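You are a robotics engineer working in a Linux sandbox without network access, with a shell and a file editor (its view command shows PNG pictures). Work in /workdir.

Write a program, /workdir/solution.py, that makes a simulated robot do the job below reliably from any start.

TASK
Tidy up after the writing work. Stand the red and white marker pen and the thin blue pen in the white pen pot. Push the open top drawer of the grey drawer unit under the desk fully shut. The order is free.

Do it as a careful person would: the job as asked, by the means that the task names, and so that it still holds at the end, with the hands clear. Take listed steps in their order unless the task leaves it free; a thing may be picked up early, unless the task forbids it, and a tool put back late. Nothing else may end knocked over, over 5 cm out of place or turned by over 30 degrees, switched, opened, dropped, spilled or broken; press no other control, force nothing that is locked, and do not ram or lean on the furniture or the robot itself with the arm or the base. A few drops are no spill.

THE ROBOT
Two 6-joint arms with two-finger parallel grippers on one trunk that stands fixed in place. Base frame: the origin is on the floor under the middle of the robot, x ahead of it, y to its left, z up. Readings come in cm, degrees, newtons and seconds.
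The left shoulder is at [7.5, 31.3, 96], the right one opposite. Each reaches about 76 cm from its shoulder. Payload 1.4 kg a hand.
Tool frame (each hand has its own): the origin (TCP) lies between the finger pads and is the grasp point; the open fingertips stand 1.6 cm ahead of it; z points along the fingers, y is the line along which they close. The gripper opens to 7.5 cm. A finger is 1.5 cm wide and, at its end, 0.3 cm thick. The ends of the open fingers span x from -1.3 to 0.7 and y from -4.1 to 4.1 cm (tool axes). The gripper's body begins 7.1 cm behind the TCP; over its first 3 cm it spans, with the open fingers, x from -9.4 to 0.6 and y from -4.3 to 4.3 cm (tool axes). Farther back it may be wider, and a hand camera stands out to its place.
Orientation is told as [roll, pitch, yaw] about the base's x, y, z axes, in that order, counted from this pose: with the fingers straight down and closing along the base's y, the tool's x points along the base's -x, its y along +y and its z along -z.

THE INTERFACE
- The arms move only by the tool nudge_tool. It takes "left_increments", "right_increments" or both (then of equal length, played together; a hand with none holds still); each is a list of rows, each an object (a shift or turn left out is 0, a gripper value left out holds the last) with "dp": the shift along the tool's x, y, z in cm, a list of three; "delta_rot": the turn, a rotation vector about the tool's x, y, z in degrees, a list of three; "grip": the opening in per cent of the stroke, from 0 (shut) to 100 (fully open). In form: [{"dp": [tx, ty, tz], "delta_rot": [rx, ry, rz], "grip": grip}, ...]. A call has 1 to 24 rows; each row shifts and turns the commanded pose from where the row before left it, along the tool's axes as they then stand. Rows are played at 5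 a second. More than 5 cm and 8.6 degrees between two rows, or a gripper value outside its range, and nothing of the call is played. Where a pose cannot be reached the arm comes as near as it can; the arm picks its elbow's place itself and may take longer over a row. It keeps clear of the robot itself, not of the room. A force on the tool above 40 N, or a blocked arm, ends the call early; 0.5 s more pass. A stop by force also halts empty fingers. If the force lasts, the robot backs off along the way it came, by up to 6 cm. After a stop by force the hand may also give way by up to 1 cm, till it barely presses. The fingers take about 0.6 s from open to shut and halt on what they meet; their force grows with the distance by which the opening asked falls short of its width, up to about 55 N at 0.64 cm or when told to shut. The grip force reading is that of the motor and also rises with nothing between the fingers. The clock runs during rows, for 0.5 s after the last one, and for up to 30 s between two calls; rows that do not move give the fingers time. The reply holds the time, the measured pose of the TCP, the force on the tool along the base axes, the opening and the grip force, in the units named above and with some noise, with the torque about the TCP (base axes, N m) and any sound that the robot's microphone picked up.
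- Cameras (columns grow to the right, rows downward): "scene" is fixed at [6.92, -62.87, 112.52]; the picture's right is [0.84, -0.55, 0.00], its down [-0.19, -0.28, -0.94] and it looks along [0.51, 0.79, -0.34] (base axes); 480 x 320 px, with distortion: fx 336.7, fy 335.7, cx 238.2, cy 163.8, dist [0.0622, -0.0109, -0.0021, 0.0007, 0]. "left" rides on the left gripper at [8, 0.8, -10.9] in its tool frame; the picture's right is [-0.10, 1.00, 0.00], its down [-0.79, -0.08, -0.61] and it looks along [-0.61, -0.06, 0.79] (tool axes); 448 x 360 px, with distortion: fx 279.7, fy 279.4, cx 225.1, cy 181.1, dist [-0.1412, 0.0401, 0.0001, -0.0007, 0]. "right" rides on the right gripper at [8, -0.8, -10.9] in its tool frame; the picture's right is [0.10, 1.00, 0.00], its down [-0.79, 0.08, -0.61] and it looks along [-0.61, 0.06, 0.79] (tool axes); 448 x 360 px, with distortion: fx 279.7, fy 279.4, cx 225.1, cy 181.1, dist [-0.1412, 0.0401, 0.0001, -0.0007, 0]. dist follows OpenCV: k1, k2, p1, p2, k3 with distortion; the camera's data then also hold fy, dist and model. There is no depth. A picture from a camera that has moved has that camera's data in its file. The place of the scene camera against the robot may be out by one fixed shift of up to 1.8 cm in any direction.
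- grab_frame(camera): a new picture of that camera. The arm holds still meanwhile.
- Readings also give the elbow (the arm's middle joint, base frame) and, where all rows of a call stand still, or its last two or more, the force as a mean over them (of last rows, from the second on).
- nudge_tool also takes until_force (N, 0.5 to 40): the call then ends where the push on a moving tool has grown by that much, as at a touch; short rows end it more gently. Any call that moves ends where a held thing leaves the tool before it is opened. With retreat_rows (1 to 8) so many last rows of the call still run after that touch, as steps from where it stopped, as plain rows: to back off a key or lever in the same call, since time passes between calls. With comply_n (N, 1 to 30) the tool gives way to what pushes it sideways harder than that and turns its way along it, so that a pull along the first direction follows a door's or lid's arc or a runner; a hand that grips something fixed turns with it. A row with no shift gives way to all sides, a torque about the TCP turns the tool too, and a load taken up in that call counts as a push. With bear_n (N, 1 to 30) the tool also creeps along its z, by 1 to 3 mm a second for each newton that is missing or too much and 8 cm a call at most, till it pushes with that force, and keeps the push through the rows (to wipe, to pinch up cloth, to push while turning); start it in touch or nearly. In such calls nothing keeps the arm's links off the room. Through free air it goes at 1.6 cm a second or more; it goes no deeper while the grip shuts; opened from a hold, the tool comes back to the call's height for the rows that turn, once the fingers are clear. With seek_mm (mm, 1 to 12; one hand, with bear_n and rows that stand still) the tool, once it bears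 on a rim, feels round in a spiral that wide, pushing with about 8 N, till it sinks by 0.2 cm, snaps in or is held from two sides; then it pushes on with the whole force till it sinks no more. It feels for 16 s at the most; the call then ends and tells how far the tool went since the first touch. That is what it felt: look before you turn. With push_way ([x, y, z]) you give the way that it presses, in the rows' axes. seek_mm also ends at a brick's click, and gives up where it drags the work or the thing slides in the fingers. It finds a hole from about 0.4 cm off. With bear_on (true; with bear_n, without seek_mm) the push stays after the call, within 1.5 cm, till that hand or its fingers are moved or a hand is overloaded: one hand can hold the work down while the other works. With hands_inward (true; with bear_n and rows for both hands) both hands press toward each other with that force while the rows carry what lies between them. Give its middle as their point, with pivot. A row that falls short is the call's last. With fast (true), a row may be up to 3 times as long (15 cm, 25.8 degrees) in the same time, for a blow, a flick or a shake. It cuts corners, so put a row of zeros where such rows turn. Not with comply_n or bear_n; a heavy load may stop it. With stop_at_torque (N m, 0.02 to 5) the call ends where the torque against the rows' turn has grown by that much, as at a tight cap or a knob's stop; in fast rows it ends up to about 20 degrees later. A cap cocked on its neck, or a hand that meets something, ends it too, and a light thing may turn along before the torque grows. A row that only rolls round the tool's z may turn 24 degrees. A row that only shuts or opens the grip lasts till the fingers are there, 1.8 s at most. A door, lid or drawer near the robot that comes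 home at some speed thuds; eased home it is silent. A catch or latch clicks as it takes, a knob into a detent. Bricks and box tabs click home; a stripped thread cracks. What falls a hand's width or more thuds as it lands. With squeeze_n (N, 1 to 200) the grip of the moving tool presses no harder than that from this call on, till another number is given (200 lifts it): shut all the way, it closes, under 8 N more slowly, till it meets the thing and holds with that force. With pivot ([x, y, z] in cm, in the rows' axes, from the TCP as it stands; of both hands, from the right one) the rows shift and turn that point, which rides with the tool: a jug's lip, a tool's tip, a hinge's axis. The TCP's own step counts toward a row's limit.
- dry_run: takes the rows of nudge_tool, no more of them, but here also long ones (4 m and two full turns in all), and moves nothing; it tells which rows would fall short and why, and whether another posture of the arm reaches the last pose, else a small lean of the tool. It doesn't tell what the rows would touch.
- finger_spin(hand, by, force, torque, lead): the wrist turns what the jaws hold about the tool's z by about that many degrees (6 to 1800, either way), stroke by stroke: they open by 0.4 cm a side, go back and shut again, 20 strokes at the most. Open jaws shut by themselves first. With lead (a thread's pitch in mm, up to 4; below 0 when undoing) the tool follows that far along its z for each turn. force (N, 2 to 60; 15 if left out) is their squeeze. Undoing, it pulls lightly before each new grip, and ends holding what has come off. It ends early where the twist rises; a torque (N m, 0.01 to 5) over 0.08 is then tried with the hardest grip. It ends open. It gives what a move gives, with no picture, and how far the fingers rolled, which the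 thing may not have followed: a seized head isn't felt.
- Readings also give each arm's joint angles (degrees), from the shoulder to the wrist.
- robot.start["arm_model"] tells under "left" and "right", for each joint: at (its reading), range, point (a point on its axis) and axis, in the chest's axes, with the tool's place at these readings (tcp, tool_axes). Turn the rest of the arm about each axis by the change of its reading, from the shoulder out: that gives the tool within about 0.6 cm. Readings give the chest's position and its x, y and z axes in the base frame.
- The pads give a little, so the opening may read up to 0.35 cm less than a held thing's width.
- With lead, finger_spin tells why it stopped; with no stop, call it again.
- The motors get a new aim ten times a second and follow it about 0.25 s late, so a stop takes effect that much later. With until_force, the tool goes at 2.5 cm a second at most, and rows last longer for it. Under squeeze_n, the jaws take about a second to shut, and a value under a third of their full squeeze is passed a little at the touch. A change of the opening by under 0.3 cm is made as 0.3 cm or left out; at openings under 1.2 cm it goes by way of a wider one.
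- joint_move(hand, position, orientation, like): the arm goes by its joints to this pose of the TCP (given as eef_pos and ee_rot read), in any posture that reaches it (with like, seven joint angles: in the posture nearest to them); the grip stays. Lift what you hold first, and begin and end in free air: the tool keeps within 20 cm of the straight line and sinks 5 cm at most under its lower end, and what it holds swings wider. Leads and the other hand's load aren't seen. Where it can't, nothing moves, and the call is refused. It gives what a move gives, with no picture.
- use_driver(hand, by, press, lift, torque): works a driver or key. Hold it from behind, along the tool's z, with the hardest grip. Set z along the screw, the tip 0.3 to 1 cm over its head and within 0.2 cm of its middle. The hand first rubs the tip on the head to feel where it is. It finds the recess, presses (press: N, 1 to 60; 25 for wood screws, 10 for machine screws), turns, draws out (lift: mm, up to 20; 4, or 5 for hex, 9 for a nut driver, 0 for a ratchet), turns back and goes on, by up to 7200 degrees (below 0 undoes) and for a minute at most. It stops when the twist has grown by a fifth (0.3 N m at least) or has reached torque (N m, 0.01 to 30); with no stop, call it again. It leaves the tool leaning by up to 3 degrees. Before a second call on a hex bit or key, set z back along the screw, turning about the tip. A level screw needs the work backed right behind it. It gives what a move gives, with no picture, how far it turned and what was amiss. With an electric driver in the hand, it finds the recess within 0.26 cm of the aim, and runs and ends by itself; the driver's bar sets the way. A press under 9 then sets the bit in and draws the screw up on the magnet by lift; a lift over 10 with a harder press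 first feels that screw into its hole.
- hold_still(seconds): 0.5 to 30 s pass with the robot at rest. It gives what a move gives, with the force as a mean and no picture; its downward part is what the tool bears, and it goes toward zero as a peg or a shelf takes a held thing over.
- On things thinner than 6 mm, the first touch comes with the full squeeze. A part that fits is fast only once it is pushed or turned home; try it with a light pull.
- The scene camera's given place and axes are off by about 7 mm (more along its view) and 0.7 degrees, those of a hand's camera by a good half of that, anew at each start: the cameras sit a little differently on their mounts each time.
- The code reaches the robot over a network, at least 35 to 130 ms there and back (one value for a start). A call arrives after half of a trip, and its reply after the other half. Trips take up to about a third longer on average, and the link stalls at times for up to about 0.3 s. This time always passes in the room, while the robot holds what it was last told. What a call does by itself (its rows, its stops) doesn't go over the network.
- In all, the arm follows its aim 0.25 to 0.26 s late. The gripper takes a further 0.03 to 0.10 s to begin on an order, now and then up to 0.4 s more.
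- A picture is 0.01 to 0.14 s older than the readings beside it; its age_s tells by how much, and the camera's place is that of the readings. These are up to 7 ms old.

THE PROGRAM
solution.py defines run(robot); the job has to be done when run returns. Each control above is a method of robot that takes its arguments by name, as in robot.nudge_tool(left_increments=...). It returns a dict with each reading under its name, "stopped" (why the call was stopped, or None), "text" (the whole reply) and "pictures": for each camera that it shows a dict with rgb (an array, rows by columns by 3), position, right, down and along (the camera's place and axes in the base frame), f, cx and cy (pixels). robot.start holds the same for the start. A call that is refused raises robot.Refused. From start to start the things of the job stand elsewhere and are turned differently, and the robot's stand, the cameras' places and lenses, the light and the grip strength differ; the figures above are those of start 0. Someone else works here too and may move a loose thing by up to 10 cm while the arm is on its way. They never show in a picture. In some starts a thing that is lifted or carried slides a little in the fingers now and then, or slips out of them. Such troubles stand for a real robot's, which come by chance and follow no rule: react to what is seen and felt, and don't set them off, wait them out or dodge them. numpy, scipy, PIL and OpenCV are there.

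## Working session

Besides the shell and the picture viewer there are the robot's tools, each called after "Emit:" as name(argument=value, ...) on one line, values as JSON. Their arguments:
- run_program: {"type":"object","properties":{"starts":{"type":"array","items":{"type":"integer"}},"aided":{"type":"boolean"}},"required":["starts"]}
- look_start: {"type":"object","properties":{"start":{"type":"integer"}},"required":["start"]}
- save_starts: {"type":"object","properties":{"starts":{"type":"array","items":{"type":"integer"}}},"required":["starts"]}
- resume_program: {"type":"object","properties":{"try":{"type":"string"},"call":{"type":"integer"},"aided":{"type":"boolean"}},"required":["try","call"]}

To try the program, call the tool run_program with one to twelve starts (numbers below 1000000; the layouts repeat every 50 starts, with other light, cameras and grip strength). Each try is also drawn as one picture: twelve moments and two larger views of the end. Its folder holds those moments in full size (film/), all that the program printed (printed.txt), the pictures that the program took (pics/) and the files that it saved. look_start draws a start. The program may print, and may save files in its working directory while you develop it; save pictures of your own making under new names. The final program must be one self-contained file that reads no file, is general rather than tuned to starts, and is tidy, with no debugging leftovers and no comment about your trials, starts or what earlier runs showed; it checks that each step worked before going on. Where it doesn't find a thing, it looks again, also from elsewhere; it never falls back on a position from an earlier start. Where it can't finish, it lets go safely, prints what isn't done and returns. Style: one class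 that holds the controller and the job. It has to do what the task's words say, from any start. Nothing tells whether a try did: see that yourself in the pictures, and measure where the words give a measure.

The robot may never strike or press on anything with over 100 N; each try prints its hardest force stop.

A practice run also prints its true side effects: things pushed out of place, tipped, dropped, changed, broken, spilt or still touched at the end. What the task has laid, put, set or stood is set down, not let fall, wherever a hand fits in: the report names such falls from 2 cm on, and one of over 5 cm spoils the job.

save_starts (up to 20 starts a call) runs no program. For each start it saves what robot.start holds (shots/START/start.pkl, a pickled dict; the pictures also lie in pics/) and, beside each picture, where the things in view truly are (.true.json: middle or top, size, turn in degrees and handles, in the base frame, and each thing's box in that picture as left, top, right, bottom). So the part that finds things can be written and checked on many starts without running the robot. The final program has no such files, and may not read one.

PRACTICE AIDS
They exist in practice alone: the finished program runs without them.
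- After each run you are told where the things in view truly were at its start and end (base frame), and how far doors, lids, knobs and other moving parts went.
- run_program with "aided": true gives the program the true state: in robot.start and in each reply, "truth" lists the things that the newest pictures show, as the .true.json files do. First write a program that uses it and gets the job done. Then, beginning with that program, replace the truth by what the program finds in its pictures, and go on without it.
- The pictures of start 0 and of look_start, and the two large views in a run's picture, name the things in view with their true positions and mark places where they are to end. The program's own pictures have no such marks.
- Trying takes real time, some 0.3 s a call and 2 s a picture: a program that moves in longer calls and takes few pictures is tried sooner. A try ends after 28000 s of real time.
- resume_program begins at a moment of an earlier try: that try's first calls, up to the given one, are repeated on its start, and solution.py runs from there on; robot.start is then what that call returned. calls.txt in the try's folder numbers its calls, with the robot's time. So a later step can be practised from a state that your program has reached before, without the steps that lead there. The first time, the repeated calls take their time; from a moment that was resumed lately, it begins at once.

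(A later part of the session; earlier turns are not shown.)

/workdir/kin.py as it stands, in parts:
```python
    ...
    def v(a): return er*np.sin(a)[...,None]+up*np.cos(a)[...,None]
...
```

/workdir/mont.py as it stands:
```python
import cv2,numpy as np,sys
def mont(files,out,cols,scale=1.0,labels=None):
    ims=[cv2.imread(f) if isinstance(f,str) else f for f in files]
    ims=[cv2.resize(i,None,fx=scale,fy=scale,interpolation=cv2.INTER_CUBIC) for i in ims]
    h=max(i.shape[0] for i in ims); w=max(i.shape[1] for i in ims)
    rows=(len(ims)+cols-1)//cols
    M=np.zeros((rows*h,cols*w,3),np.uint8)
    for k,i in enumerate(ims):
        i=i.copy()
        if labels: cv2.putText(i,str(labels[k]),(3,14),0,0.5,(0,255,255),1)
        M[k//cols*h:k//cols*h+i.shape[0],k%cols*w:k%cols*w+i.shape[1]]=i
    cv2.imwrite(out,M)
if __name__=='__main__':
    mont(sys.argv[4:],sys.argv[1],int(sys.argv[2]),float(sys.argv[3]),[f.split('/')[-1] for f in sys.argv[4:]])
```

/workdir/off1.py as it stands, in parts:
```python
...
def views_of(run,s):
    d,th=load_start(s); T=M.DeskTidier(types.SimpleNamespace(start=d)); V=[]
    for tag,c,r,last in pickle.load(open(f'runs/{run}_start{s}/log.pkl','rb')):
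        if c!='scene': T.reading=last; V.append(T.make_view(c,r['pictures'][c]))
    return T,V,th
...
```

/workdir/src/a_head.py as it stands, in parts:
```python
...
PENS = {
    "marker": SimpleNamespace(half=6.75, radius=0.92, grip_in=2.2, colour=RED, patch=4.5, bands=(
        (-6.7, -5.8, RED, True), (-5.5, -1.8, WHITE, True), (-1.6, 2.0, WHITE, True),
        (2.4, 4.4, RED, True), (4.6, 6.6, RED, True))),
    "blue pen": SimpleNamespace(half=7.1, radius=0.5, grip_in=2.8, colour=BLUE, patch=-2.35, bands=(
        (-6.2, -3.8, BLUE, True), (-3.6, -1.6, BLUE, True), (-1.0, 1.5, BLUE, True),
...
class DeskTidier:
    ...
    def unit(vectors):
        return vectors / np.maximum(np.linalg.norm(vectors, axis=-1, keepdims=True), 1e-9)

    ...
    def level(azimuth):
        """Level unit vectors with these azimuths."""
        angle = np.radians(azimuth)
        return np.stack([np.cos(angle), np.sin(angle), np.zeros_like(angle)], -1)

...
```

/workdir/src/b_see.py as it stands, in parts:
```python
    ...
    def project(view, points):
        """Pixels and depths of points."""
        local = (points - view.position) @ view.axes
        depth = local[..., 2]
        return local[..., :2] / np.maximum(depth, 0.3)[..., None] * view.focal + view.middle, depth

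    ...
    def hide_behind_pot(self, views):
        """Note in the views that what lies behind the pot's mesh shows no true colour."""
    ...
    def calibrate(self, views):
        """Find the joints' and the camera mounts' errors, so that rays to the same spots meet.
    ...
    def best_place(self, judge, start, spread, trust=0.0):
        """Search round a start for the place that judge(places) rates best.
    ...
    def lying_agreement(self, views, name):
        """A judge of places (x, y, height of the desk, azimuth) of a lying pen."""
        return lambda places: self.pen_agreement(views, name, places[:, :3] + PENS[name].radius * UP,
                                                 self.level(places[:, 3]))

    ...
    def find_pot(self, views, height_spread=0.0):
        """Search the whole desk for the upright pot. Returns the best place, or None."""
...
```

View /workdir/start0/pics/000_scene.png

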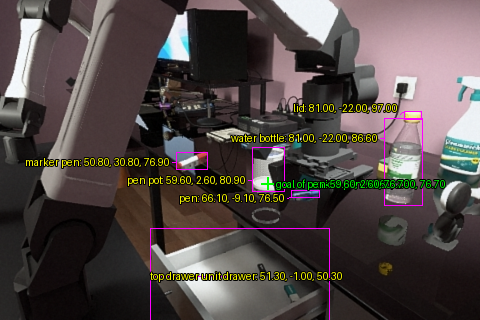

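```bash
cd /workdir && cat design.py && cat summ.py && python3 summ.py
```

```text
from kin import *; import itertools
rng=np.random.default_rng(1)
MR={'right':np.array([[.10,1,0],[-.79,.08,-.61],[-.61,.06,.79]]).T,'left':np.array([[-.10,1,0],[-.79,-.08,-.61],[-.61,-.06,.79]]).T}
for k in MR: u,_,v=np.linalg.svd(MR[k]); MR[k]=u@v
MP={'right':np.array([8,-.8,-10.9]),'left':np.array([8,.8,-10.9])}
MIR=np.array([-1,1,1,1,-1,-1])
def cam(h,q,x):
    p,R=fk(h,q+x[:6]); return p+R@(MP[h]+x[9:12]),R@Rot.from_rotvec(x[6:9],degrees=True).as_matrix()@MR[h]
def vis(C,R,X):
    L=(X-C)@R; u=L[:,0]/L[:,2]; v=L[:,1]/L[:,2]
    return (L[:,2]>0)&(abs(u)<.8)&(v>-.64)&((v<-.14)|((v<.3)&((abs(u)<.18)|(abs(u)>.45+v*.8))))
PTS=np.r_[np.c_[rng.uniform(72,105,50),rng.uniform(-35,50,50),rng.uniform(76,84,50)],np.c_[rng.uniform(48,68,14),rng.uniform(-15,28,14),rng.uniform(76,83,14)]]
STRIP=np.array([[x,y,76.] for x in range(42,76,4) for y in range(-36,44,5)])
DRAW=np.array([[x,y,57.] for x in (25,31,36) for y in (-30,-22,-10,0,10,20,25)])
cands=[]
while len(cands)<500:
    q=np.array([rng.uniform(-5,50),rng.uniform(-15,55),rng.uniform(35,125),rng.uniform(10,80),rng.uniform(-45,45),rng.uniform(-95,95)])
    p,R=fk('right',q); low=min((p+R@np.array(v))[2] for v in ([0,0,2],[10,0,-12],[-9,5,-7],[-9,-5,-7])); c=p+R@MP['right']
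    if low<93 or p[0]>56 or p[0]<30 or p[2]>110 or p[1]>0 or c[1]>2 or c[0]<20: continue
    C,Q=cam('right',q,np.zeros(12))
    if vis(C,Q,PTS).sum()<18 : continue
    cands.append(q)
def jac(h,q):
    C,R=cam(h,q,np.zeros(12)); J=np.zeros((6,12))
    for k in range(12):
        x=np.zeros(12); x[k]=1e-3; C2,R2=cam(h,q,x); J[:3,k]=Rot.from_matrix(R2@R.T).as_rotvec()*1e3; J[3:,k]=(C2-C)*1e3
    return C,R,J,vis(C,R,PTS),vis(C,R,STRIP)
INFO=[[jac('right',q),jac('left',q*MIR)] for q in cands]
WORK=[ik('right',np.array(p),Rot.from_euler('xyz',e,degrees=True).as_matrix()@np.diag([-1.,1,-1]))[0] for p,e in (([58,-10,77],[0,-40,20]),([50,-15,77],[0,0,-70]),([50,-15,77],[0,0,100]),([60,5,88],[0,-65,35]),([58,-10,77],[30,-10,90]))]
def tj(h,q): return np.array([(fk(h,q+1e-3*e)[0]-fk(h,q)[0])*1e3 for e in np.eye(6)]).T
WJ=[(0,tj('right',q)) for q in WORK]+[(1,tj('left',q*MIR)) for q in WORK]
FIX=[np.array(q,float) for q in ([0,7,95,68,0,0],)]
def score(sel,show=False):
    V=[(k,INFO[i][k]) for i in sel for k in (0,1)]; n=len(V); m=24+6*n
    H=np.diag(1/np.r_[([1.5]*5+[2.5]+[.3]*3+[.25]*3)*2,([.15]*3+[.1]*3)*n]**2)
    for (a,(ka,A)),(b,(kb,B)) in itertools.combinations(enumerate(V),2):
        X=PTS[A[3]&B[3]]
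        if len(X)<4: continue
        ra=X-A[0]; da=np.linalg.norm(ra,axis=1)[:,None]; rb=X-B[0]; db=np.linalg.norm(rb,axis=1)[:,None]; ra=ra/da; rb=rb/db
        w=np.exp(-(np.arccos(np.clip((ra*rb).sum(1),-1,1))/.6)**2)[:,None]
        nn=np.cross(ra,rb); nn/=np.linalg.norm(nn,axis=1)[:,None]+1e-9
        Ja=np.c_[np.cross(ra,nn)*da,nn]; Jb=-np.c_[np.cross(rb,nn)*db,nn]; J=np.zeros((len(X),m)); S=np.array([np.pi/180]*3+[1]*3)
        J[:,12*ka:12*ka+12]+=Ja@A[2]; J[:,12*kb:12*kb+12]+=Jb@B[2]; J[:,24+6*a:30+6*a]=Ja*S; J[:,24+6*b:30+6*b]=Jb*S
        J*=w/(np.hypot(da,db)*1.5/280); H+=J.T@J
    Cv=np.linalg.inv(H); e=np.mean([np.diag(J@Cv[12*k:12*k+6,12*k:12*k+6]@J.T) for k,J in WJ],0)
    cov=sum(v[4].astype(int) for _,v in V)
    if show: print(np.sqrt(e),np.sqrt(np.diag(Cv))[:12].round(2),(cov<3).mean()); print(cov.reshape(9,-1))
    return np.sqrt(e.sum())+1.5*np.clip(3-cov,0,None).mean()
sel=list(range(5)); best=score(sel)
for it in range(2500):
    s=list(sel); s[it%5]=rng.integers(len(cands)); c=score(s)
    if c<best: sel,best=s,c
score(sel,True)
for i in sel: print(np.round(cands[i]).astype(int).tolist(),np.round(fk('right',cands[i])[0]),np.round(INFO[i][0][0]),INFO[i][0][3].sum())
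for q in ([20,-5,100,80,-10,10],[35,0,100,78,0,35],[30,0,100,80,0,30],[25,10,95,80,10,25],[10,10,95,75,20,-40],[15,15,90,75,15,-70]):
    C,R=cam('right',np.array(q,float),np.zeros(12)); print(q,np.round(fk('right',np.array(q,float))[0]),np.round(C),vis(C,R,DRAW).reshape(3,-1).astype(int).tolist())
import json,pickle,glob,os
for s in sorted(int(x) for x in os.listdir('shots')):
    th={}
    for c in ['scene','left','right']:
        for t in json.load(open(f'shots/{s}/pics/000_{c}.true.json'))['things']: th.setdefault(t['name'],t)
    d=pickle.load(open(f'shots/{s}/start.pkl','rb'))
    o=f'{s:2d} '
    for n in ['marker pen','pen','pen pot']:
        t=th.get(n)
        o+= f"{n[:5]} {t['centre']} {t['yaw']:.0f} {t['size']}| " if t else n+' none|'
    t=th['top drawer unit drawer']; o+=f"dr {t['centre']} h{t['handles']} {t['now']} {t['axis']}"
    print(o)
    print('    ',[ (n,t['centre']) for n,t in th.items() if n not in ['marker pen','pen','pen pot','top drawer unit drawer','lid']], d['left_eef_pos'],d['right_eef_pos'],d['pictures']['scene']['position'])
 0 marke [50.8, 30.8, 76.9] 23 [13.5, 2.0, 1.8]| pen [66.1, -9.1, 76.5] -17 [14.2, 1.2, 1.0]| pen p [59.6, 2.6, 80.9] -84 [8.0, 8.0, 9.8]| dr [51.3, -1.0, 50.3] h[[27.2, -1.0, 51.6]] 28.0 [-1.0, 0.0, 0.0]
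     [('bench video light', [36.0, -64.6, 99.7]), ('water bottle', [81.0, -22.0, 86.6])] [30.88, 55.41, 88.78] [39.64, -30.21, 88.47] [  6.92 -62.87 112.52]
 1 marke [45.7, 13.1, 76.9] -86 [13.5, 2.0, 1.8]| pen [55.1, -17.5, 76.5] 25 [14.2, 1.2, 1.0]| pen p [53.2, -6.1, 80.9] -166 [8.0, 8.0, 9.8]| dr [51.3, -1.0, 50.3] h[[27.2, -1.0, 51.6]] 28.0 [-1.0, 0.0, 0.0]
     [('bench video light', [36.0, -64.6, 99.7]), ('memory stick cap', [73.9, 20.3, 76.5]), ('memory stick', [76.2, 20.5, 76.5]), ('water bottle', [81.0, -22.0, 86.6]), ('cd case', [82.0, 32.0, 76.5]), ('music disc', [82.5, 32.0, 76.5]), ('cd case lid', [82.7, 32.0, 76.9])] [39.47, 29.83, 88.94] [39.62, -30.2, 88.46] [  7.31  32.52 195.4 ]
 2 marke [60.2, 11.4, 76.9] -96 [13.5, 2.0, 1.8]| pen [63.2, -14.1, 76.5] -98 [14.2, 1.2, 1.0]| pen p [70.2, 6.2, 80.9] 160 [8.0, 8.0, 9.8]| dr [56.3, -1.0, 50.3] h[[32.2, -1.0, 51.6]] 28.0 [-1.0, 0.0, 0.0]
     [('bench video light', [41.0, -64.6, 99.7]), ('memory stick cap', [78.9, 20.3, 76.5]), ('memory stick', [81.2, 20.5, 76.5])] [39.72, 29.96, 88.51] [39.7, -30.23, 88.46] [  6.37  -2.65 165.1 ]
 3 marke [53.8, 25.5, 76.9] 26 [13.5, 2.0, 1.8]| pen [54.4, -17.0, 76.5] -88 [14.2, 1.2, 1.0]| pen p [61.7, 0.6, 80.9] 103 [8.0, 8.0, 9.8]| dr [51.3, -1.0, 50.3] h[[27.2, -1.0, 51.6]] 28.0 [-1.0, 0.0, 0.0]
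     [('bench video light', [36.0, -64.6, 99.7]), ('memory stick cap', [73.9, 20.3, 76.5]), ('memory stick', [76.2, 20.5, 76.5]), ('water bottle', [81.0, -22.0, 86.6]), ('cd case', [82.0, 32.0, 76.5]), ('cd case lid', [82.7, 32.0, 76.9])] [39.92, 30.25, 88.52] [39.43, -29.95, 88.43] [ 11.13  -9.45 167.15]
 4 marke [53.9, 31.2, 76.9] 73 [13.5, 2.0, 1.8]| pen [62.3, -11.0, 76.5] -151 [14.2, 1.2, 1.0]| pen p [64.9, 13.9, 80.9] -38 [8.0, 8.0, 9.8]| dr [51.3, 4.0, 50.3] h[[27.2, 4.0, 51.6]] 28.0 [-1.0, 0.0, 0.0]
     [('bench video light', [36.0, -59.6, 99.7]), ('memory stick cap', [73.9, 25.3, 76.5]), ('memory stick', [76.2, 25.5, 76.5]), ('mug', [78.0, 10.0, 80.7]), ('water bottle', [81.0, -17.0, 86.6]), ('cd case', [82.0, 37.0, 76.5])] [39.71, 30.02, 88.57] [39.8, -29.98, 88.46] [ -9.62 105.9  203.19]
 5 marke [61.7, 22.4, 76.9] 36 [13.5, 2.0, 1.8]| pen [63.6, -4.8, 76.5] 163 [14.2, 1.2, 1.0]| pen p [52.2, 8.0, 80.9] -166 [8.0, 8.0, 9.8]| dr [51.3, -1.0, 50.3] h[[27.2, -1.0, 51.6]] 28.0 [-1.0, 0.0, 0.0]
     [('bench video light', [36.0, -64.6, 99.7]), ('memory stick cap', [73.9, 20.3, 76.5]), ('memory stick', [76.2, 20.5, 76.5]), ('water bottle', [81.0, -22.0, 86.6]), ('cd case', [82.0, 32.0, 76.5]), ('cd case lid', [82.7, 32.0, 76.9])] [39.87, 30.1, 88.49] [39.59, -30.24, 88.45] [ 14.87  -4.87 165.02]
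 6 marke [50.9, 30.0, 76.9] 84 [13.5, 2.0, 1.8]| pen [59.7, -4.5, 76.5] -101 [14.2, 1.2, 1.0]| pen p [56.6, 11.5, 80.9] 28 [8.0, 8.0, 9.8]| dr [51.3, 4.0, 50.3] h[[27.2, 4.0, 51.6]] 28.0 [-1.0, 0.0, 0.0]
     [('bench video light', [36.0, -59.6, 99.7]), ('memory stick cap', [73.9, 25.3, 76.5]), ('memory stick', [76.2, 25.5, 76.5]), ('mug', [78.0, 10.0, 80.7]), ('water bottle', [81.0, -17.0, 86.6]), ('cd case', [82.0, 37.0, 76.5])] [39.71, 30.23, 88.42] [39.77, -30.32, 88.32] [ 11.45 -23.04 162.98]
 7 marke [53.5, 13.3, 76.9] -5 [13.5, 2.0, 1.8]| pen [63.7, -10.1, 76.5] 16 [14.2, 1.2, 1.0]| pen p [56.4, 5.2, 80.9] -22 [8.0, 8.0, 9.8]| dr [51.3, -1.0, 50.3] h[[27.2, -1.0, 51.6]] 28.0 [-1.0, 0.0, 0.0]
     [('bench video light', [36.0, -64.6, 99.7]), ('memory stick cap', [73.9, 20.3, 76.5]), ('memory stick', [76.2, 20.5, 76.5]), ('water bottle', [81.0, -22.0, 86.6]), ('cd case', [82.0, 32.0, 76.5]), ('cd case lid', [82.7, 32.0, 76.9])] [39.54, 30.06, 88.86] [39.69, -30.3, 88.44] [  5.92   7.9  160.76]
 8 marke [49.4, 36.1, 76.9] 172 [13.5, 2.0, 1.8]| pen [53.1, -13.8, 76.5] 107 [14.2, 1.2, 1.0]| pen p [62.1, 20.7, 80.9] 106 [8.0, 8.0, 9.8]| dr [51.3, 4.0, 50.3] h[[27.2, 4.0, 51.6]] 28.0 [-1.0, 0.0, 0.0]
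     [('bench video light', [36.0, -59.6, 99.7]), ('memory stick cap', [73.9, 25.3, 76.5]), ('memory stick', [76.2, 25.5, 76.5]), ('mug', [78.0, 10.0, 80.7]), ('water bottle', [81.0, -17.0, 86.6]), ('cd case', [82.0, 37.0, 76.5])] [39.79, 29.99, 88.46] [39.74, -29.99, 88.4] [ -7.44 102.25 209.25]
 9 marke [50.6, 24.9, 76.9] 52 [13.5, 2.0, 1.8]| pen [55.7, -15.2, 76.5] -92 [14.2, 1.2, 1.0]| pen p [59.0, 8.4, 80.9] -111 [8.0, 8.0, 9.8]| dr [51.3, -1.0, 50.3] h[[27.2, -1.0, 51.6]] 28.0 [-1.0, 0.0, 0.0]
     [('bench video light', [36.0, -64.6, 99.7]), ('memory stick cap', [73.9, 20.3, 76.5]), ('memory stick', [76.2, 20.5, 76.5]), ('water bottle', [81.0, -22.0, 86.6]), ('cd case', [82.0, 32.0, 76.5]), ('cd case lid', [82.7, 32.0, 76.9])] [39.68, 29.95, 88.51] [39.71, -30.3, 88.46] [ 16.68  -4.14 169.01]
10 marke [57.3, 9.6, 76.9] 4 [13.5, 2.0, 1.8]| pen [53.8, -23.6, 76.5] -123 [14.2, 1.2, 1.0]| pen p [55.6, -0.5, 80.9] -3 [8.0, 8.0, 9.8]| dr [51.3, -6.0, 50.3] h[[27.2, -6.0, 51.6]] 28.0 [-1.0, 0.0, 0.0]
     [('memory stick cap', [73.9, 15.3, 76.5]), ('bench video light', [36.0, -69.6, 99.7]), ('water bottle', [81.0, -27.0, 86.6]), ('memory stick', [76.2, 15.5, 76.5]), ('cd case', [82.0, 27.0, 76.5]), ('music disc', [82.5, 27.0, 76.5])] [39.43, 30.28, 88.97] [39.65, -30.25, 88.44] [ 16.07  26.95 161.64]
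11 marke [46.4, 28.0, 76.9] 37 [13.5, 2.0, 1.8]| pen [54.0, -15.0, 76.5] -12 [14.2, 1.2, 1.0]| pen p [59.9, 7.5, 80.9] 61 [8.0, 8.0, 9.8]| dr [46.3, -1.0, 50.3] h[[22.2, -1.0, 51.6]] 28.0 [-1.0, 0.0, 0.0]
     [('memory stick cap', [68.9, 20.3, 76.5]), ('memory stick', [71.2, 20.5, 76.5]), ('water bottle', [76.0, -22.0, 86.6]), ('bench video light', [31.0, -64.6, 99.7]), ('cd case', [77.0, 32.0, 76.5]), ('cd case lid', [77.7, 32.0, 76.9]), ('mug', [73.0, 5.0, 80.7])] [39.72, 30.1, 88.56] [39.85, -29.94, 88.41] [ 12.55  13.94 169.11]
12 marke [55.1, 29.3, 76.9] -26 [13.5, 2.0, 1.8]| pen [53.8, -1.5, 76.5] 176 [14.2, 1.2, 1.0]| pen p [48.9, 13.2, 80.9] 57 [8.0, 8.0, 9.8]| dr [51.3, -1.0, 50.3] h[[27.2, -1.0, 51.6]] 28.0 [-1.0, 0.0, 0.0]
     [('bench video light', [36.0, -64.6, 99.7]), ('memory stick cap', [73.9, 20.3, 76.5]), ('memory stick', [76.2, 20.5, 76.5]), ('water bottle', [81.0, -22.0, 86.6]), ('cd case', [82.0, 32.0, 76.5]), ('cd case lid', [82.7, 32.0, 76.9])] [39.71, 29.99, 88.59] [39.75, -30.04, 88.48] [ 16.   -24.81 164.01]
13 marke [60.3, 7.4, 76.9] -95 [13.5, 2.0, 1.8]| pen [51.2, -5.6, 76.5] 133 [14.2, 1.2, 1.0]| pen p [48.9, 7.1, 80.9] 24 [8.0, 8.0, 9.8]| dr [51.3, -1.0, 50.3] h[[27.2, -1.0, 51.6]] 28.0 [-1.0, 0.0, 0.0]
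     [('bench video light', [36.0, -64.6, 99.7]), ('memory stick cap', [73.9, 20.3, 76.5]), ('memory stick', [76.2, 20.5, 76.5]), ('water bottle', [81.0, -22.0, 86.6]), ('cd case', [82.0, 32.0, 76.5]), ('cd case lid', [82.7, 32.0, 76.9])] [39.71, 30.03, 88.61] [39.82, -30.03, 88.48] [ 17.23   3.82 164.91]
14 marke [48.3, 26.2, 76.9] -125 [13.5, 2.0, 1.8]| pen [54.7, -13.1, 76.5] -42 [14.2, 1.2, 1.0]| pen p [48.4, 8.9, 80.9] -81 [8.0, 8.0, 9.8]| dr [51.3, -6.0, 50.3] h[[27.2, -6.0, 51.6]] 28.0 [-1.0, 0.0, 0.0]
     [('memory stick cap', [73.9, 15.3, 76.5]), ('bench video light', [36.0, -69.6, 99.7]), ('memory stick', [76.2, 15.5, 76.5]), ('water bottle', [81.0, -27.0, 86.6]), ('cd case', [82.0, 27.0, 76.5]), ('cd case lid', [82.7, 27.0, 76.9])] [39.89, 30.09, 88.48] [39.61, -30.27, 88.45] [ -5.76   2.46 196.28]
15 marke [63.7, 24.8, 76.9] -115 [13.5, 2.0, 1.8]| pen [66.9, -8.2, 76.5] 59 [14.2, 1.2, 1.0]| pen p [69.2, 6.1, 80.9] 115 [8.0, 8.0, 9.8]| dr [56.3, 4.0, 50.3] h[[32.2, 4.0, 51.6]] 28.0 [-1.0, 0.0, 0.0]
     [('bench video light', [41.0, -59.6, 99.7]), ('memory stick cap', [78.9, 25.3, 76.5]), ('memory stick', [81.2, 25.5, 76.5])] [39.64, 30.26, 88.5] [39.52, -29.99, 88.44] [ 19.98 -18.29 167.08]
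16 marke [60.1, 31.2, 76.9] 148 [13.5, 2.0, 1.8]| pen [63.3, -6.0, 76.5] 20 [14.2, 1.2, 1.0]| pen p [70.7, 5.3, 80.9] 16 [8.0, 8.0, 9.8]| dr [56.3, -1.0, 50.3] h[[32.2, -1.0, 51.6]] 28.0 [-1.0, 0.0, 0.0]
     [('bench video light', [41.0, -64.6, 99.7])] [30.52, 55.73, 88.81] [39.94, -30.09, 88.46] [ 24.58  12.13 171.04]
17 marke [63.7, 30.7, 76.9] -29 [13.5, 2.0, 1.8]| pen [59.3, 4.4, 76.5] 153 [14.2, 1.2, 1.0]| pen p [59.2, 15.9, 80.9] -112 [8.0, 8.0, 9.8]| dr [51.3, 4.0, 50.3] h[[27.2, 4.0, 51.6]] 28.0 [-1.0, 0.0, 0.0]
     [('bench video light', [36.0, -59.6, 99.7]), ('memory stick cap', [73.9, 25.3, 76.5]), ('memory stick', [76.2, 25.5, 76.5]), ('mug', [78.0, 10.0, 80.7]), ('water bottle', [81.0, -17.0, 86.6]), ('cd case', [82.0, 37.0, 76.5]), ('cd case lid', [82.7, 37.0, 76.9])] [39.78, 30.27, 88.55] [39.66, -30.26, 88.47] [ 17.07   8.24 170.28]
18 marke [56.6, 28.8, 76.9] -128 [13.5, 2.0, 1.8]| pen [60.9, 2.4, 76.5] -169 [14.2, 1.2, 1.0]| pen p [65.5, 13.8, 80.9] -82 [8.0, 8.0, 9.8]| dr [51.3, 4.0, 50.3] h[[27.2, 4.0, 51.6]] 28.0 [-1.0, 0.0, 0.0]
     [('bench video light', [36.0, -59.6, 99.7]), ('memory stick cap', [73.9, 25.3, 76.5]), ('memory stick', [76.2, 25.5, 76.5]), ('mug', [78.0, 10.0, 80.7]), ('water bottle', [81.0, -17.0, 86.6]), ('cd case', [82.0, 37.0, 76.5])] [39.78, 29.96, 88.51] [39.73, -30.14, 88.44] [ 18.49 -27.49 166.4 ]
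19 marke [49.6, 27.2, 76.9] 1 [13.5, 2.0, 1.8]| pen [58.5, -11.8, 76.5] 33 [14.2, 1.2, 1.0]| pen p [54.8, 2.6, 80.9] -18 [8.0, 8.0, 9.8]| dr [51.3, -1.0, 50.3] h[[27.2, -1.0, 51.6]] 28.0 [-1.0, 0.0, 0.0]
     [('bench video light', [36.0, -64.6, 99.7]), ('memory stick cap', [73.9, 20.3, 76.5]), ('memory stick', [76.2, 20.5, 76.5]), ('water bottle', [81.0, -22.0, 86.6]), ('cd case', [82.0, 32.0, 76.5]), ('cd case lid', [82.7, 32.0, 76.9])] [39.8, 29.98, 88.47] [39.67, -30.3, 88.45] [  0.94 -34.53 192.54]
20 marke [60.4, 32.2, 76.9] 19 [13.5, 2.0, 1.8]| pen [58.1, -5.4, 76.5] 54 [14.2, 1.2, 1.0]| pen p [57.3, 8.1, 80.9] 66 [8.0, 8.0, 9.8]| dr [51.3, 4.0, 50.3] h[[27.2, 4.0, 51.6]] 28.0 [-1.0, 0.0, 0.0]
     [('bench video light', [36.0, -59.6, 99.7]), ('water bottle', [81.0, -17.0, 86.6])] [29.04, 57.1, 88.81] [39.75, -30.19, 88.46] [  5.7   -5.65 163.76]
21 marke [50.9, 22.5, 76.9] -90 [13.5, 2.0, 1.8]| pen [52.6, -16.8, 76.5] 176 [14.2, 1.2, 1.0]| pen p [60.7, 8.3, 80.9] -107 [8.0, 8.0, 9.8]| dr [51.3, -1.0, 50.3] h[[27.2, -1.0, 51.6]] 28.0 [-1.0, 0.0, 0.0]
     [('bench video light', [36.0, -64.6, 99.7]), ('memory stick cap', [73.9, 20.3, 76.5]), ('memory stick', [76.2, 20.5, 76.5]), ('water bottle', [81.0, -22.0, 86.6]), ('cd case', [82.0, 32.0, 76.5]), ('cd case lid', [82.7, 32.0, 76.9])] [39.71, 29.97, 88.48] [39.7, -30.26, 88.44] [  4.71 -15.89 164.72]
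22 marke [63.3, 23.7, 76.9] 110 [13.5, 2.0, 1.8]| pen [46.1, 4.2, 76.5] 85 [14.2, 1.2, 1.0]| pen p [56.7, 7.2, 80.9] -131 [8.0, 8.0, 9.8]| dr [51.3, 4.0, 50.3] h[[27.2, 4.0, 51.6]] 28.0 [-1.0, 0.0, 0.0]
     [('bench video light', [36.0, -59.6, 99.7]), ('memory stick cap', [73.9, 25.3, 76.5]), ('memory stick', [76.2, 25.5, 76.5]), ('mug', [78.0, 10.0, 80.7]), ('water bottle', [81.0, -17.0, 86.6]), ('cd case', [82.0, 37.0, 76.5])] [39.78, 30.03, 88.55] [39.73, -30.09, 88.46] [ 18.   -20.28 166.46]
23 marke [56.2, 24.9, 76.9] 40 [13.5, 2.0, 1.8]| pen [60.9, -2.8, 76.5] -92 [14.2, 1.2, 1.0]| pen p [52.2, 5.4, 80.9] -11 [8.0, 8.0, 9.8]| dr [51.3, 4.0, 50.3] h[[27.2, 4.0, 51.6]] 28.0 [-1.0, 0.0, 0.0]
     [('bench video light', [36.0, -59.6, 99.7]), ('memory stick cap', [73.9, 25.3, 76.5]), ('memory stick', [76.2, 25.5, 76.5]), ('mug', [78.0, 10.0, 80.7]), ('water bottle', [81.0, -17.0, 86.6]), ('cd case', [82.0, 37.0, 76.5])] [39.75, 29.94, 88.56] [39.76, -30.09, 88.45] [ 18.32  -3.58 167.4 ]
24 marke [67.8, 21.5, 76.9] 70 [13.5, 2.0, 1.8]| pen [62.0, -8.7, 76.5] 92 [14.2, 1.2, 1.0]| pen p [51.5, 7.3, 80.9] 51 [8.0, 8.0, 9.8]| dr [51.3, 4.0, 50.3] h[[27.2, 4.0, 51.6]] 28.0 [-1.0, 0.0, 0.0]
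     [('bench video light', [36.0, -59.6, 99.7]), ('memory stick cap', [73.9, 25.3, 76.5]), ('memory stick', [76.2, 25.5, 76.5]), ('mug', [78.0, 10.0, 80.7]), ('water bottle', [81.0, -17.0, 86.6]), ('cd case', [82.0, 37.0, 76.5])] [39.7, 29.94, 88.59] [39.73, -30.34, 88.47] [ 15.08 -13.51 167.59]
25 marke [61.8, 22.2, 76.9] 108 [13.5, 2.0, 1.8]| pen [56.9, -17.4, 76.5] 127 [14.2, 1.2, 1.0]| pen p [64.1, 0.4, 80.9] -65 [8.0, 8.0, 9.8]| dr [56.3, -1.0, 50.3] h[[32.2, -1.0, 51.6]] 28.0 [-1.0, 0.0, 0.0]
     [('bench video light', [41.0, -64.6, 99.7]), ('memory stick cap', [78.9, 20.3, 76.5]), ('memory stick', [81.2, 20.5, 76.5])] [39.75, 29.72, 88.53] [39.75, -29.97, 88.45] [ 21.19  13.75 167.06]
26 marke [54.2, 30.8, 76.9] -134 [13.5, 2.0, 1.8]| pen [55.7, -13.3, 76.5] 28 [14.2, 1.2, 1.0]| pen p [65.8, 9.1, 80.9] 114 [8.0, 8.0, 9.8]| dr [56.3, 4.0, 50.3] h[[32.2, 4.0, 51.6]] 28.0 [-1.0, 0.0, 0.0]
     [('bench video light', [41.0, -59.6, 99.7])] [30.08, 56.47, 88.66] [39.51, -30.0, 88.39] [ 22.57  11.2  169.17]
27 marke [50.9, 29.0, 76.9] 137 [13.5, 2.0, 1.8]| pen [65.8, -13.6, 76.5] -11 [14.2, 1.2, 1.0]| pen p [62.0, 7.6, 80.9] -135 [8.0, 8.0, 9.8]| dr [51.3, -1.0, 50.3] h[[27.2, -1.0, 51.6]] 28.0 [-1.0, 0.0, 0.0]
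     [('bench video light', [36.0, -64.6, 99.7]), ('memory stick cap', [73.9, 20.3, 76.5]), ('memory stick', [76.2, 20.5, 76.5]), ('water bottle', [81.0, -22.0, 86.6]), ('cd case', [82.0, 32.0, 76.5]), ('cd case lid', [82.7, 32.0, 76.9])] [39.59, 30.17, 88.51] [39.76, -30.19, 88.44] [ 18.2  -11.79 166.05]
28 marke [50.9, 31.4, 76.9] -173 [13.5, 2.0, 1.8]| pen [54.0, -19.4, 76.5] -56 [14.2, 1.2, 1.0]| pen p [65.0, 5.1, 80.9] -151 [8.0, 8.0, 9.8]| dr [51.3, -1.0, 50.3] h[[27.2, -1.0, 51.6]] 28.0 [-1.0, 0.0, 0.0]
     [('bench video light', [36.0, -64.6, 99.7]), ('water bottle', [81.0, -22.0, 86.6])] [31.6, 54.77, 88.7] [39.73, -29.96, 88.42] [  9.38  -1.38 166.91]
29 marke [57.4, 3.6, 76.9] -86 [13.5, 2.0, 1.8]| pen [50.6, -17.1, 76.5] 48 [14.2, 1.2, 1.0]| pen p [45.5, 8.2, 80.9] 40 [8.0, 8.0, 9.8]| dr [46.3, -6.0, 50.3] h[[22.2, -6.0, 51.6]] 28.0 [-1.0, 0.0, 0.0]
     [('memory stick cap', [68.9, 15.3, 76.5]), ('water bottle', [76.0, -27.0, 86.6]), ('memory stick', [71.2, 15.5, 76.5]), ('cd case', [77.0, 27.0, 76.5]), ('cd case lid', [77.7, 27.0, 76.9]), ('bench video light', [31.0, -69.6, 99.7]), ('mug', [73.0, 0.0, 80.7])] [39.75, 29.9, 88.44] [39.89, -30.32, 88.47] [  0.46  16.93 196.77]
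30 marke [60.8, 20.8, 76.9] 20 [13.5, 2.0, 1.8]| pen [59.6, -7.7, 76.5] 4 [14.2, 1.2, 1.0]| pen p [60.7, 6.8, 80.9] -57 [8.0, 8.0, 9.8]| dr [56.3, 4.0, 50.3] h[[32.2, 4.0, 51.6]] 28.0 [-1.0, 0.0, 0.0]
     [('bench video light', [41.0, -59.6, 99.7]), ('memory stick cap', [78.9, 25.3, 76.5]), ('memory stick', [81.2, 25.5, 76.5])] [39.67, 29.94, 88.48] [39.75, -30.31, 88.29] [  7.54  15.46 199.18]
31 marke [66.1, 13.8, 76.9] -88 [13.5, 2.0, 1.8]| pen [66.5, -15.8, 76.5] 91 [14.2, 1.2, 1.0]| pen p [55.8, -1.7, 80.9] -38 [8.0, 8.0, 9.8]| dr [51.3, -6.0, 50.3] h[[27.2, -6.0, 51.6]] 28.0 [-1.0, 0.0, 0.0]
     [('memory stick cap', [73.9, 15.3, 76.5]), ('bench video light', [36.0, -69.6, 99.7]), ('memory stick', [76.2, 15.5, 76.5]), ('water bottle', [81.0, -27.0, 86.6]), ('cd case', [82.0, 27.0, 76.5]), ('music disc', [82.5, 27.0, 76.5]), ('cd case lid', [82.7, 27.0, 76.9])] [39.88, 30.29, 88.57] [39.76, -30.28, 88.46] [ 16.31   5.41 166.64]
32 marke [54.6, 23.1, 76.9] 91 [13.5, 2.0, 1.8]| pen [70.5, -11.9, 76.5] 116 [14.2, 1.2, 1.0]| pen p [63.9, 3.1, 80.9] 141 [8.0, 8.0, 9.8]| dr [56.3, -6.0, 50.3] h[[32.2, -6.0, 51.6]] 28.0 [-1.0, 0.0, 0.0]
     [('bench video light', [41.0, -69.6, 99.7]), ('memory stick cap', [78.9, 15.3, 76.5])] [39.73, 30.1, 88.6] [39.83, -30.02, 88.48] [ 12.28 -66.1  127.82]
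33 marke [62.9, 24.2, 76.9] 17 [13.5, 2.0, 1.8]| pen [56.7, -14.4, 76.5] -54 [14.2, 1.2, 1.0]| pen p [62.4, 10.1, 80.9] -115 [8.0, 8.0, 9.8]| dr [56.3, -1.0, 50.3] h[[32.2, -1.0, 51.6]] 28.0 [-1.0, 0.0, 0.0]
     [('bench video light', [41.0, -64.6, 99.7]), ('memory stick cap', [78.9, 20.3, 76.5]), ('memory stick', [81.2, 20.5, 76.5])] [39.9, 29.97, 88.53] [39.76, -30.06, 88.47] [ 10.12  -1.8  165.21]
34 marke [52.4, 22.9, 76.9] -28 [13.5, 2.0, 1.8]| pen [54.9, -27.3, 76.5] 82 [14.2, 1.2, 1.0]| pen p [53.0, -4.2, 80.9] 158 [8.0, 8.0, 9.8]| dr [51.3, -11.0, 50.3] h[[27.2, -11.0, 51.6]] 28.0 [-1.0, 0.0, 0.0]
     [('memory stick cap', [73.9, 10.3, 76.5]), ('water bottle', [81.0, -32.0, 86.6]), ('cd case', [78.5, 43.0, 76.5]), ('cd case lid', [79.2, 43.0, 76.9]), ('memory stick', [76.2, 10.5, 76.5]), ('eraser', [58.2, -20.9, 49.6])] [39.75, 30.21, 88.54] [39.65, -29.94, 88.43] [ 10.62  -1.67 166.78]
35 marke [64.0, 14.2, 76.9] 93 [13.5, 2.0, 1.8]| pen [56.6, -20.2, 76.5] -6 [14.2, 1.2, 1.0]| pen p [61.2, -9.7, 80.9] 59 [8.0, 8.0, 9.8]| dr [51.3, -6.0, 50.3] h[[27.2, -6.0, 51.6]] 28.0 [-1.0, 0.0, 0.0]
     [('memory stick cap', [73.9, 15.3, 76.5]), ('water bottle', [81.0, -27.0, 86.6]), ('bench video light', [36.0, -69.6, 99.7]), ('memory stick', [76.2, 15.5, 76.5]), ('cd case', [82.0, 27.0, 76.5])] [39.31, 30.2, 88.85] [39.9, -29.94, 88.46] [  8.3  -16.39 165.88]
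36 marke [64.8, 16.5, 76.9] 59 [13.5, 2.0, 1.8]| pen [65.4, -13.5, 76.5] -134 [14.2, 1.2, 1.0]| pen p [49.8, 12.1, 80.9] 55 [8.0, 8.0, 9.8]| dr [51.3, -1.0, 50.3] h[[27.2, -1.0, 51.6]] 28.0 [-1.0, 0.0, 0.0]
     [('bench video light', [36.0, -64.6, 99.7]), ('memory stick cap', [73.9, 15.8, 76.5]), ('memory stick', [76.2, 16.0, 76.5]), ('water bottle', [81.0, -22.0, 86.6]), ('cd case', [82.0, 32.0, 76.5]), ('cd case lid', [82.7, 32.0, 76.9])] [39.99, 29.75, 88.58] [39.75, -30.33, 88.45] [ 18.69 -68.58 127.48]
37 marke [45.3, 29.4, 76.9] 54 [13.5, 2.0, 1.8]| pen [52.3, -17.0, 76.5] -151 [14.2, 1.2, 1.0]| pen p [52.5, 10.4, 80.9] 36 [8.0, 8.0, 9.8]| dr [46.3, -1.0, 50.3] h[[22.2, -1.0, 51.6]] 28.0 [-1.0, 0.0, 0.0]
     [('memory stick cap', [68.9, 20.3, 76.5]), ('memory stick', [71.2, 20.5, 76.5]), ('bench video light', [31.0, -64.6, 99.7]), ('water bottle', [76.0, -22.0, 86.6]), ('cd case', [77.0, 32.0, 76.5]), ('cd case lid', [77.7, 32.0, 76.9]), ('mug', [73.0, 5.0, 80.7])] [39.38, 30.31, 89.17] [39.82, -30.09, 88.47] [  3.42   6.59 166.12]
38 marke [63.0, 26.7, 76.9] 169 [13.5, 2.0, 1.8]| pen [53.9, -0.1, 76.5] -151 [14.2, 1.2, 1.0]| pen p [61.2, 12.2, 80.9] 136 [8.0, 8.0, 9.8]| dr [51.3, 4.0, 50.3] h[[27.2, 4.0, 51.6]] 28.0 [-1.0, 0.0, 0.0]
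     [('bench video light', [36.0, -59.6, 99.7]), ('memory stick cap', [73.9, 25.3, 76.5]), ('memory stick', [76.2, 25.5, 76.5]), ('mug', [78.0, 10.0, 80.7]), ('cd case', [82.0, 37.0, 76.5]), ('water bottle', [81.0, -17.0, 86.6]), ('cd case lid', [82.7, 37.0, 76.9])] [39.85, 30.11, 88.5] [39.39, -30.3, 88.45] [ 17.12   1.78 169.05]
39 marke [50.8, 9.5, 76.9] -110 [13.5, 2.0, 1.8]| pen [54.3, -15.5, 76.5] 51 [14.2, 1.2, 1.0]| pen p [65.0, 6.7, 80.9] -126 [8.0, 8.0, 9.8]| dr [51.3, -1.0, 50.3] h[[27.2, -1.0, 51.6]] 28.0 [-1.0, 0.0, 0.0]
     [('bench video light', [36.0, -64.6, 99.7]), ('memory stick cap', [73.9, 20.3, 76.5]), ('memory stick', [76.2, 20.5, 76.5]), ('water bottle', [81.0, -22.0, 86.6]), ('cd case', [82.0, 32.0, 76.5]), ('cd case lid', [82.7, 32.0, 76.9])] [39.72, 30.03, 88.54] [39.63, -30.32, 88.42] [ 19.15  -8.18 170.14]
```

```bash
cd /workdir && cat > off2.py <<'EOF'
from off1 import *
import cv2
from mont import mont
def strip(T,v,mid,d,r,L=10,W=3,res=.06):
    s=np.arange(-L,L,res); w=np.arange(-W,W,res*1.0)
    sight=v.position-mid; fac=T.unit(sight-(sight@d)*d); a=np.cross(d,fac)
    P=mid+s[None,:,None]*d+w[:,None,None]*a
    px,dep=T.project(v,P); px=px.astype(np.float32)
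    im=cv2.remap(v.rgb,px[...,0],px[...,1],cv2.INTER_LINEAR)
    fr=cv2.remap(v.lit,px[...,0],px[...,1],cv2.INTER_NEAREST)
    return im[...,::-1].copy(),(dep<fr).mean()
if __name__=='__main__':
  import pickle
  out={}
  ims=[];labs=[]
  for s in (0,1,2,11,16,29,32,34):
    T,V,th=views_of('005',s); T.calibrate(V)
    b=T.find_pot(V,1.); T.pot=b.place; T.desk=b.place[2]; T.hide_behind_pot(V)
    T.robot=None; out[s]=(dict(T.__dict__),V,th)
    for n,k in (('marker','marker pen'),('blue pen','pen')):
        tr=np.r_[np.array(th[k]['centre'][:2])+b.place[:2]-th['pen pot']['centre'][:2],T.desk,th[k]['yaw']]
        f=T.best_place(T.lying_agreement(V,n),tr,(.5,.5,.3,3)); print(s,n,np.round(f.place-tr,1),round(f.fit,2),round(f.worst,2))
        L=[strip(T,v,f.place[:3]+[0,0,M.PENS[n].radius],T.level(f.place[3]),0,W=2) for v in V]
        L=[im for im,q in sorted(L,key=lambda x:-x[1])[:5]]
        if n=='blue pen': ims+=L; labs+=[s]*5
        else: out.setdefault('m',[]).extend(L)
  mont(ims,'v/pens.png',5,1,labs); mont(out.pop('m'),'v/markers.png',5,1,labs)
  pickle.dump(out,open('cache.pkl','wb'))
EOF
python3 off2.py
```

```text
0 marker [-0.7 -0.2  0.2 -0.4] 0.91 0.62
0 blue pen [ 0.5  0.2  0.1 -1.1] 0.94 0.85
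1 marker [0.4 0.3 0.  0.5] 0.89 0.61
1 blue pen [ 0.4  0.1  0.  -2.3] 0.96 0.92
2 marker [0.2 0.2 0.2 0. ] 0.9 0.53
2 blue pen [ 0.3 -0.   0.3 -5.5] 0.84 0.63
11 marker [-0.3  0.1  0.3 -2.5] 0.89 0.66
11 blue pen [-0.1 -0.   0.  -1.3] 0.96 0.91
16 marker [ 0.4  0.   0.  -1.3] 0.76 0.34
16 blue pen [ 0.   0.4  0.3 -0.4] 0.98 0.94
29 marker [-0.  -0.1 -0.2 -0.9] 0.87 0.49
29 blue pen [-0.7  0.3  0.2 -3.6] 0.93 0.87
32 marker [ 0.5 -0.3  0.1 -0.3] 0.89 0.61
32 blue pen [-0.4  0.1 -0.1 -0.1] 0.92 0.84
34 marker [-0.2 -0.1 -0.1 -0.6] 0.87 0.59
34 blue pen [ 0.2  0.5 -0.1  1.1] 0.95 0.87
```

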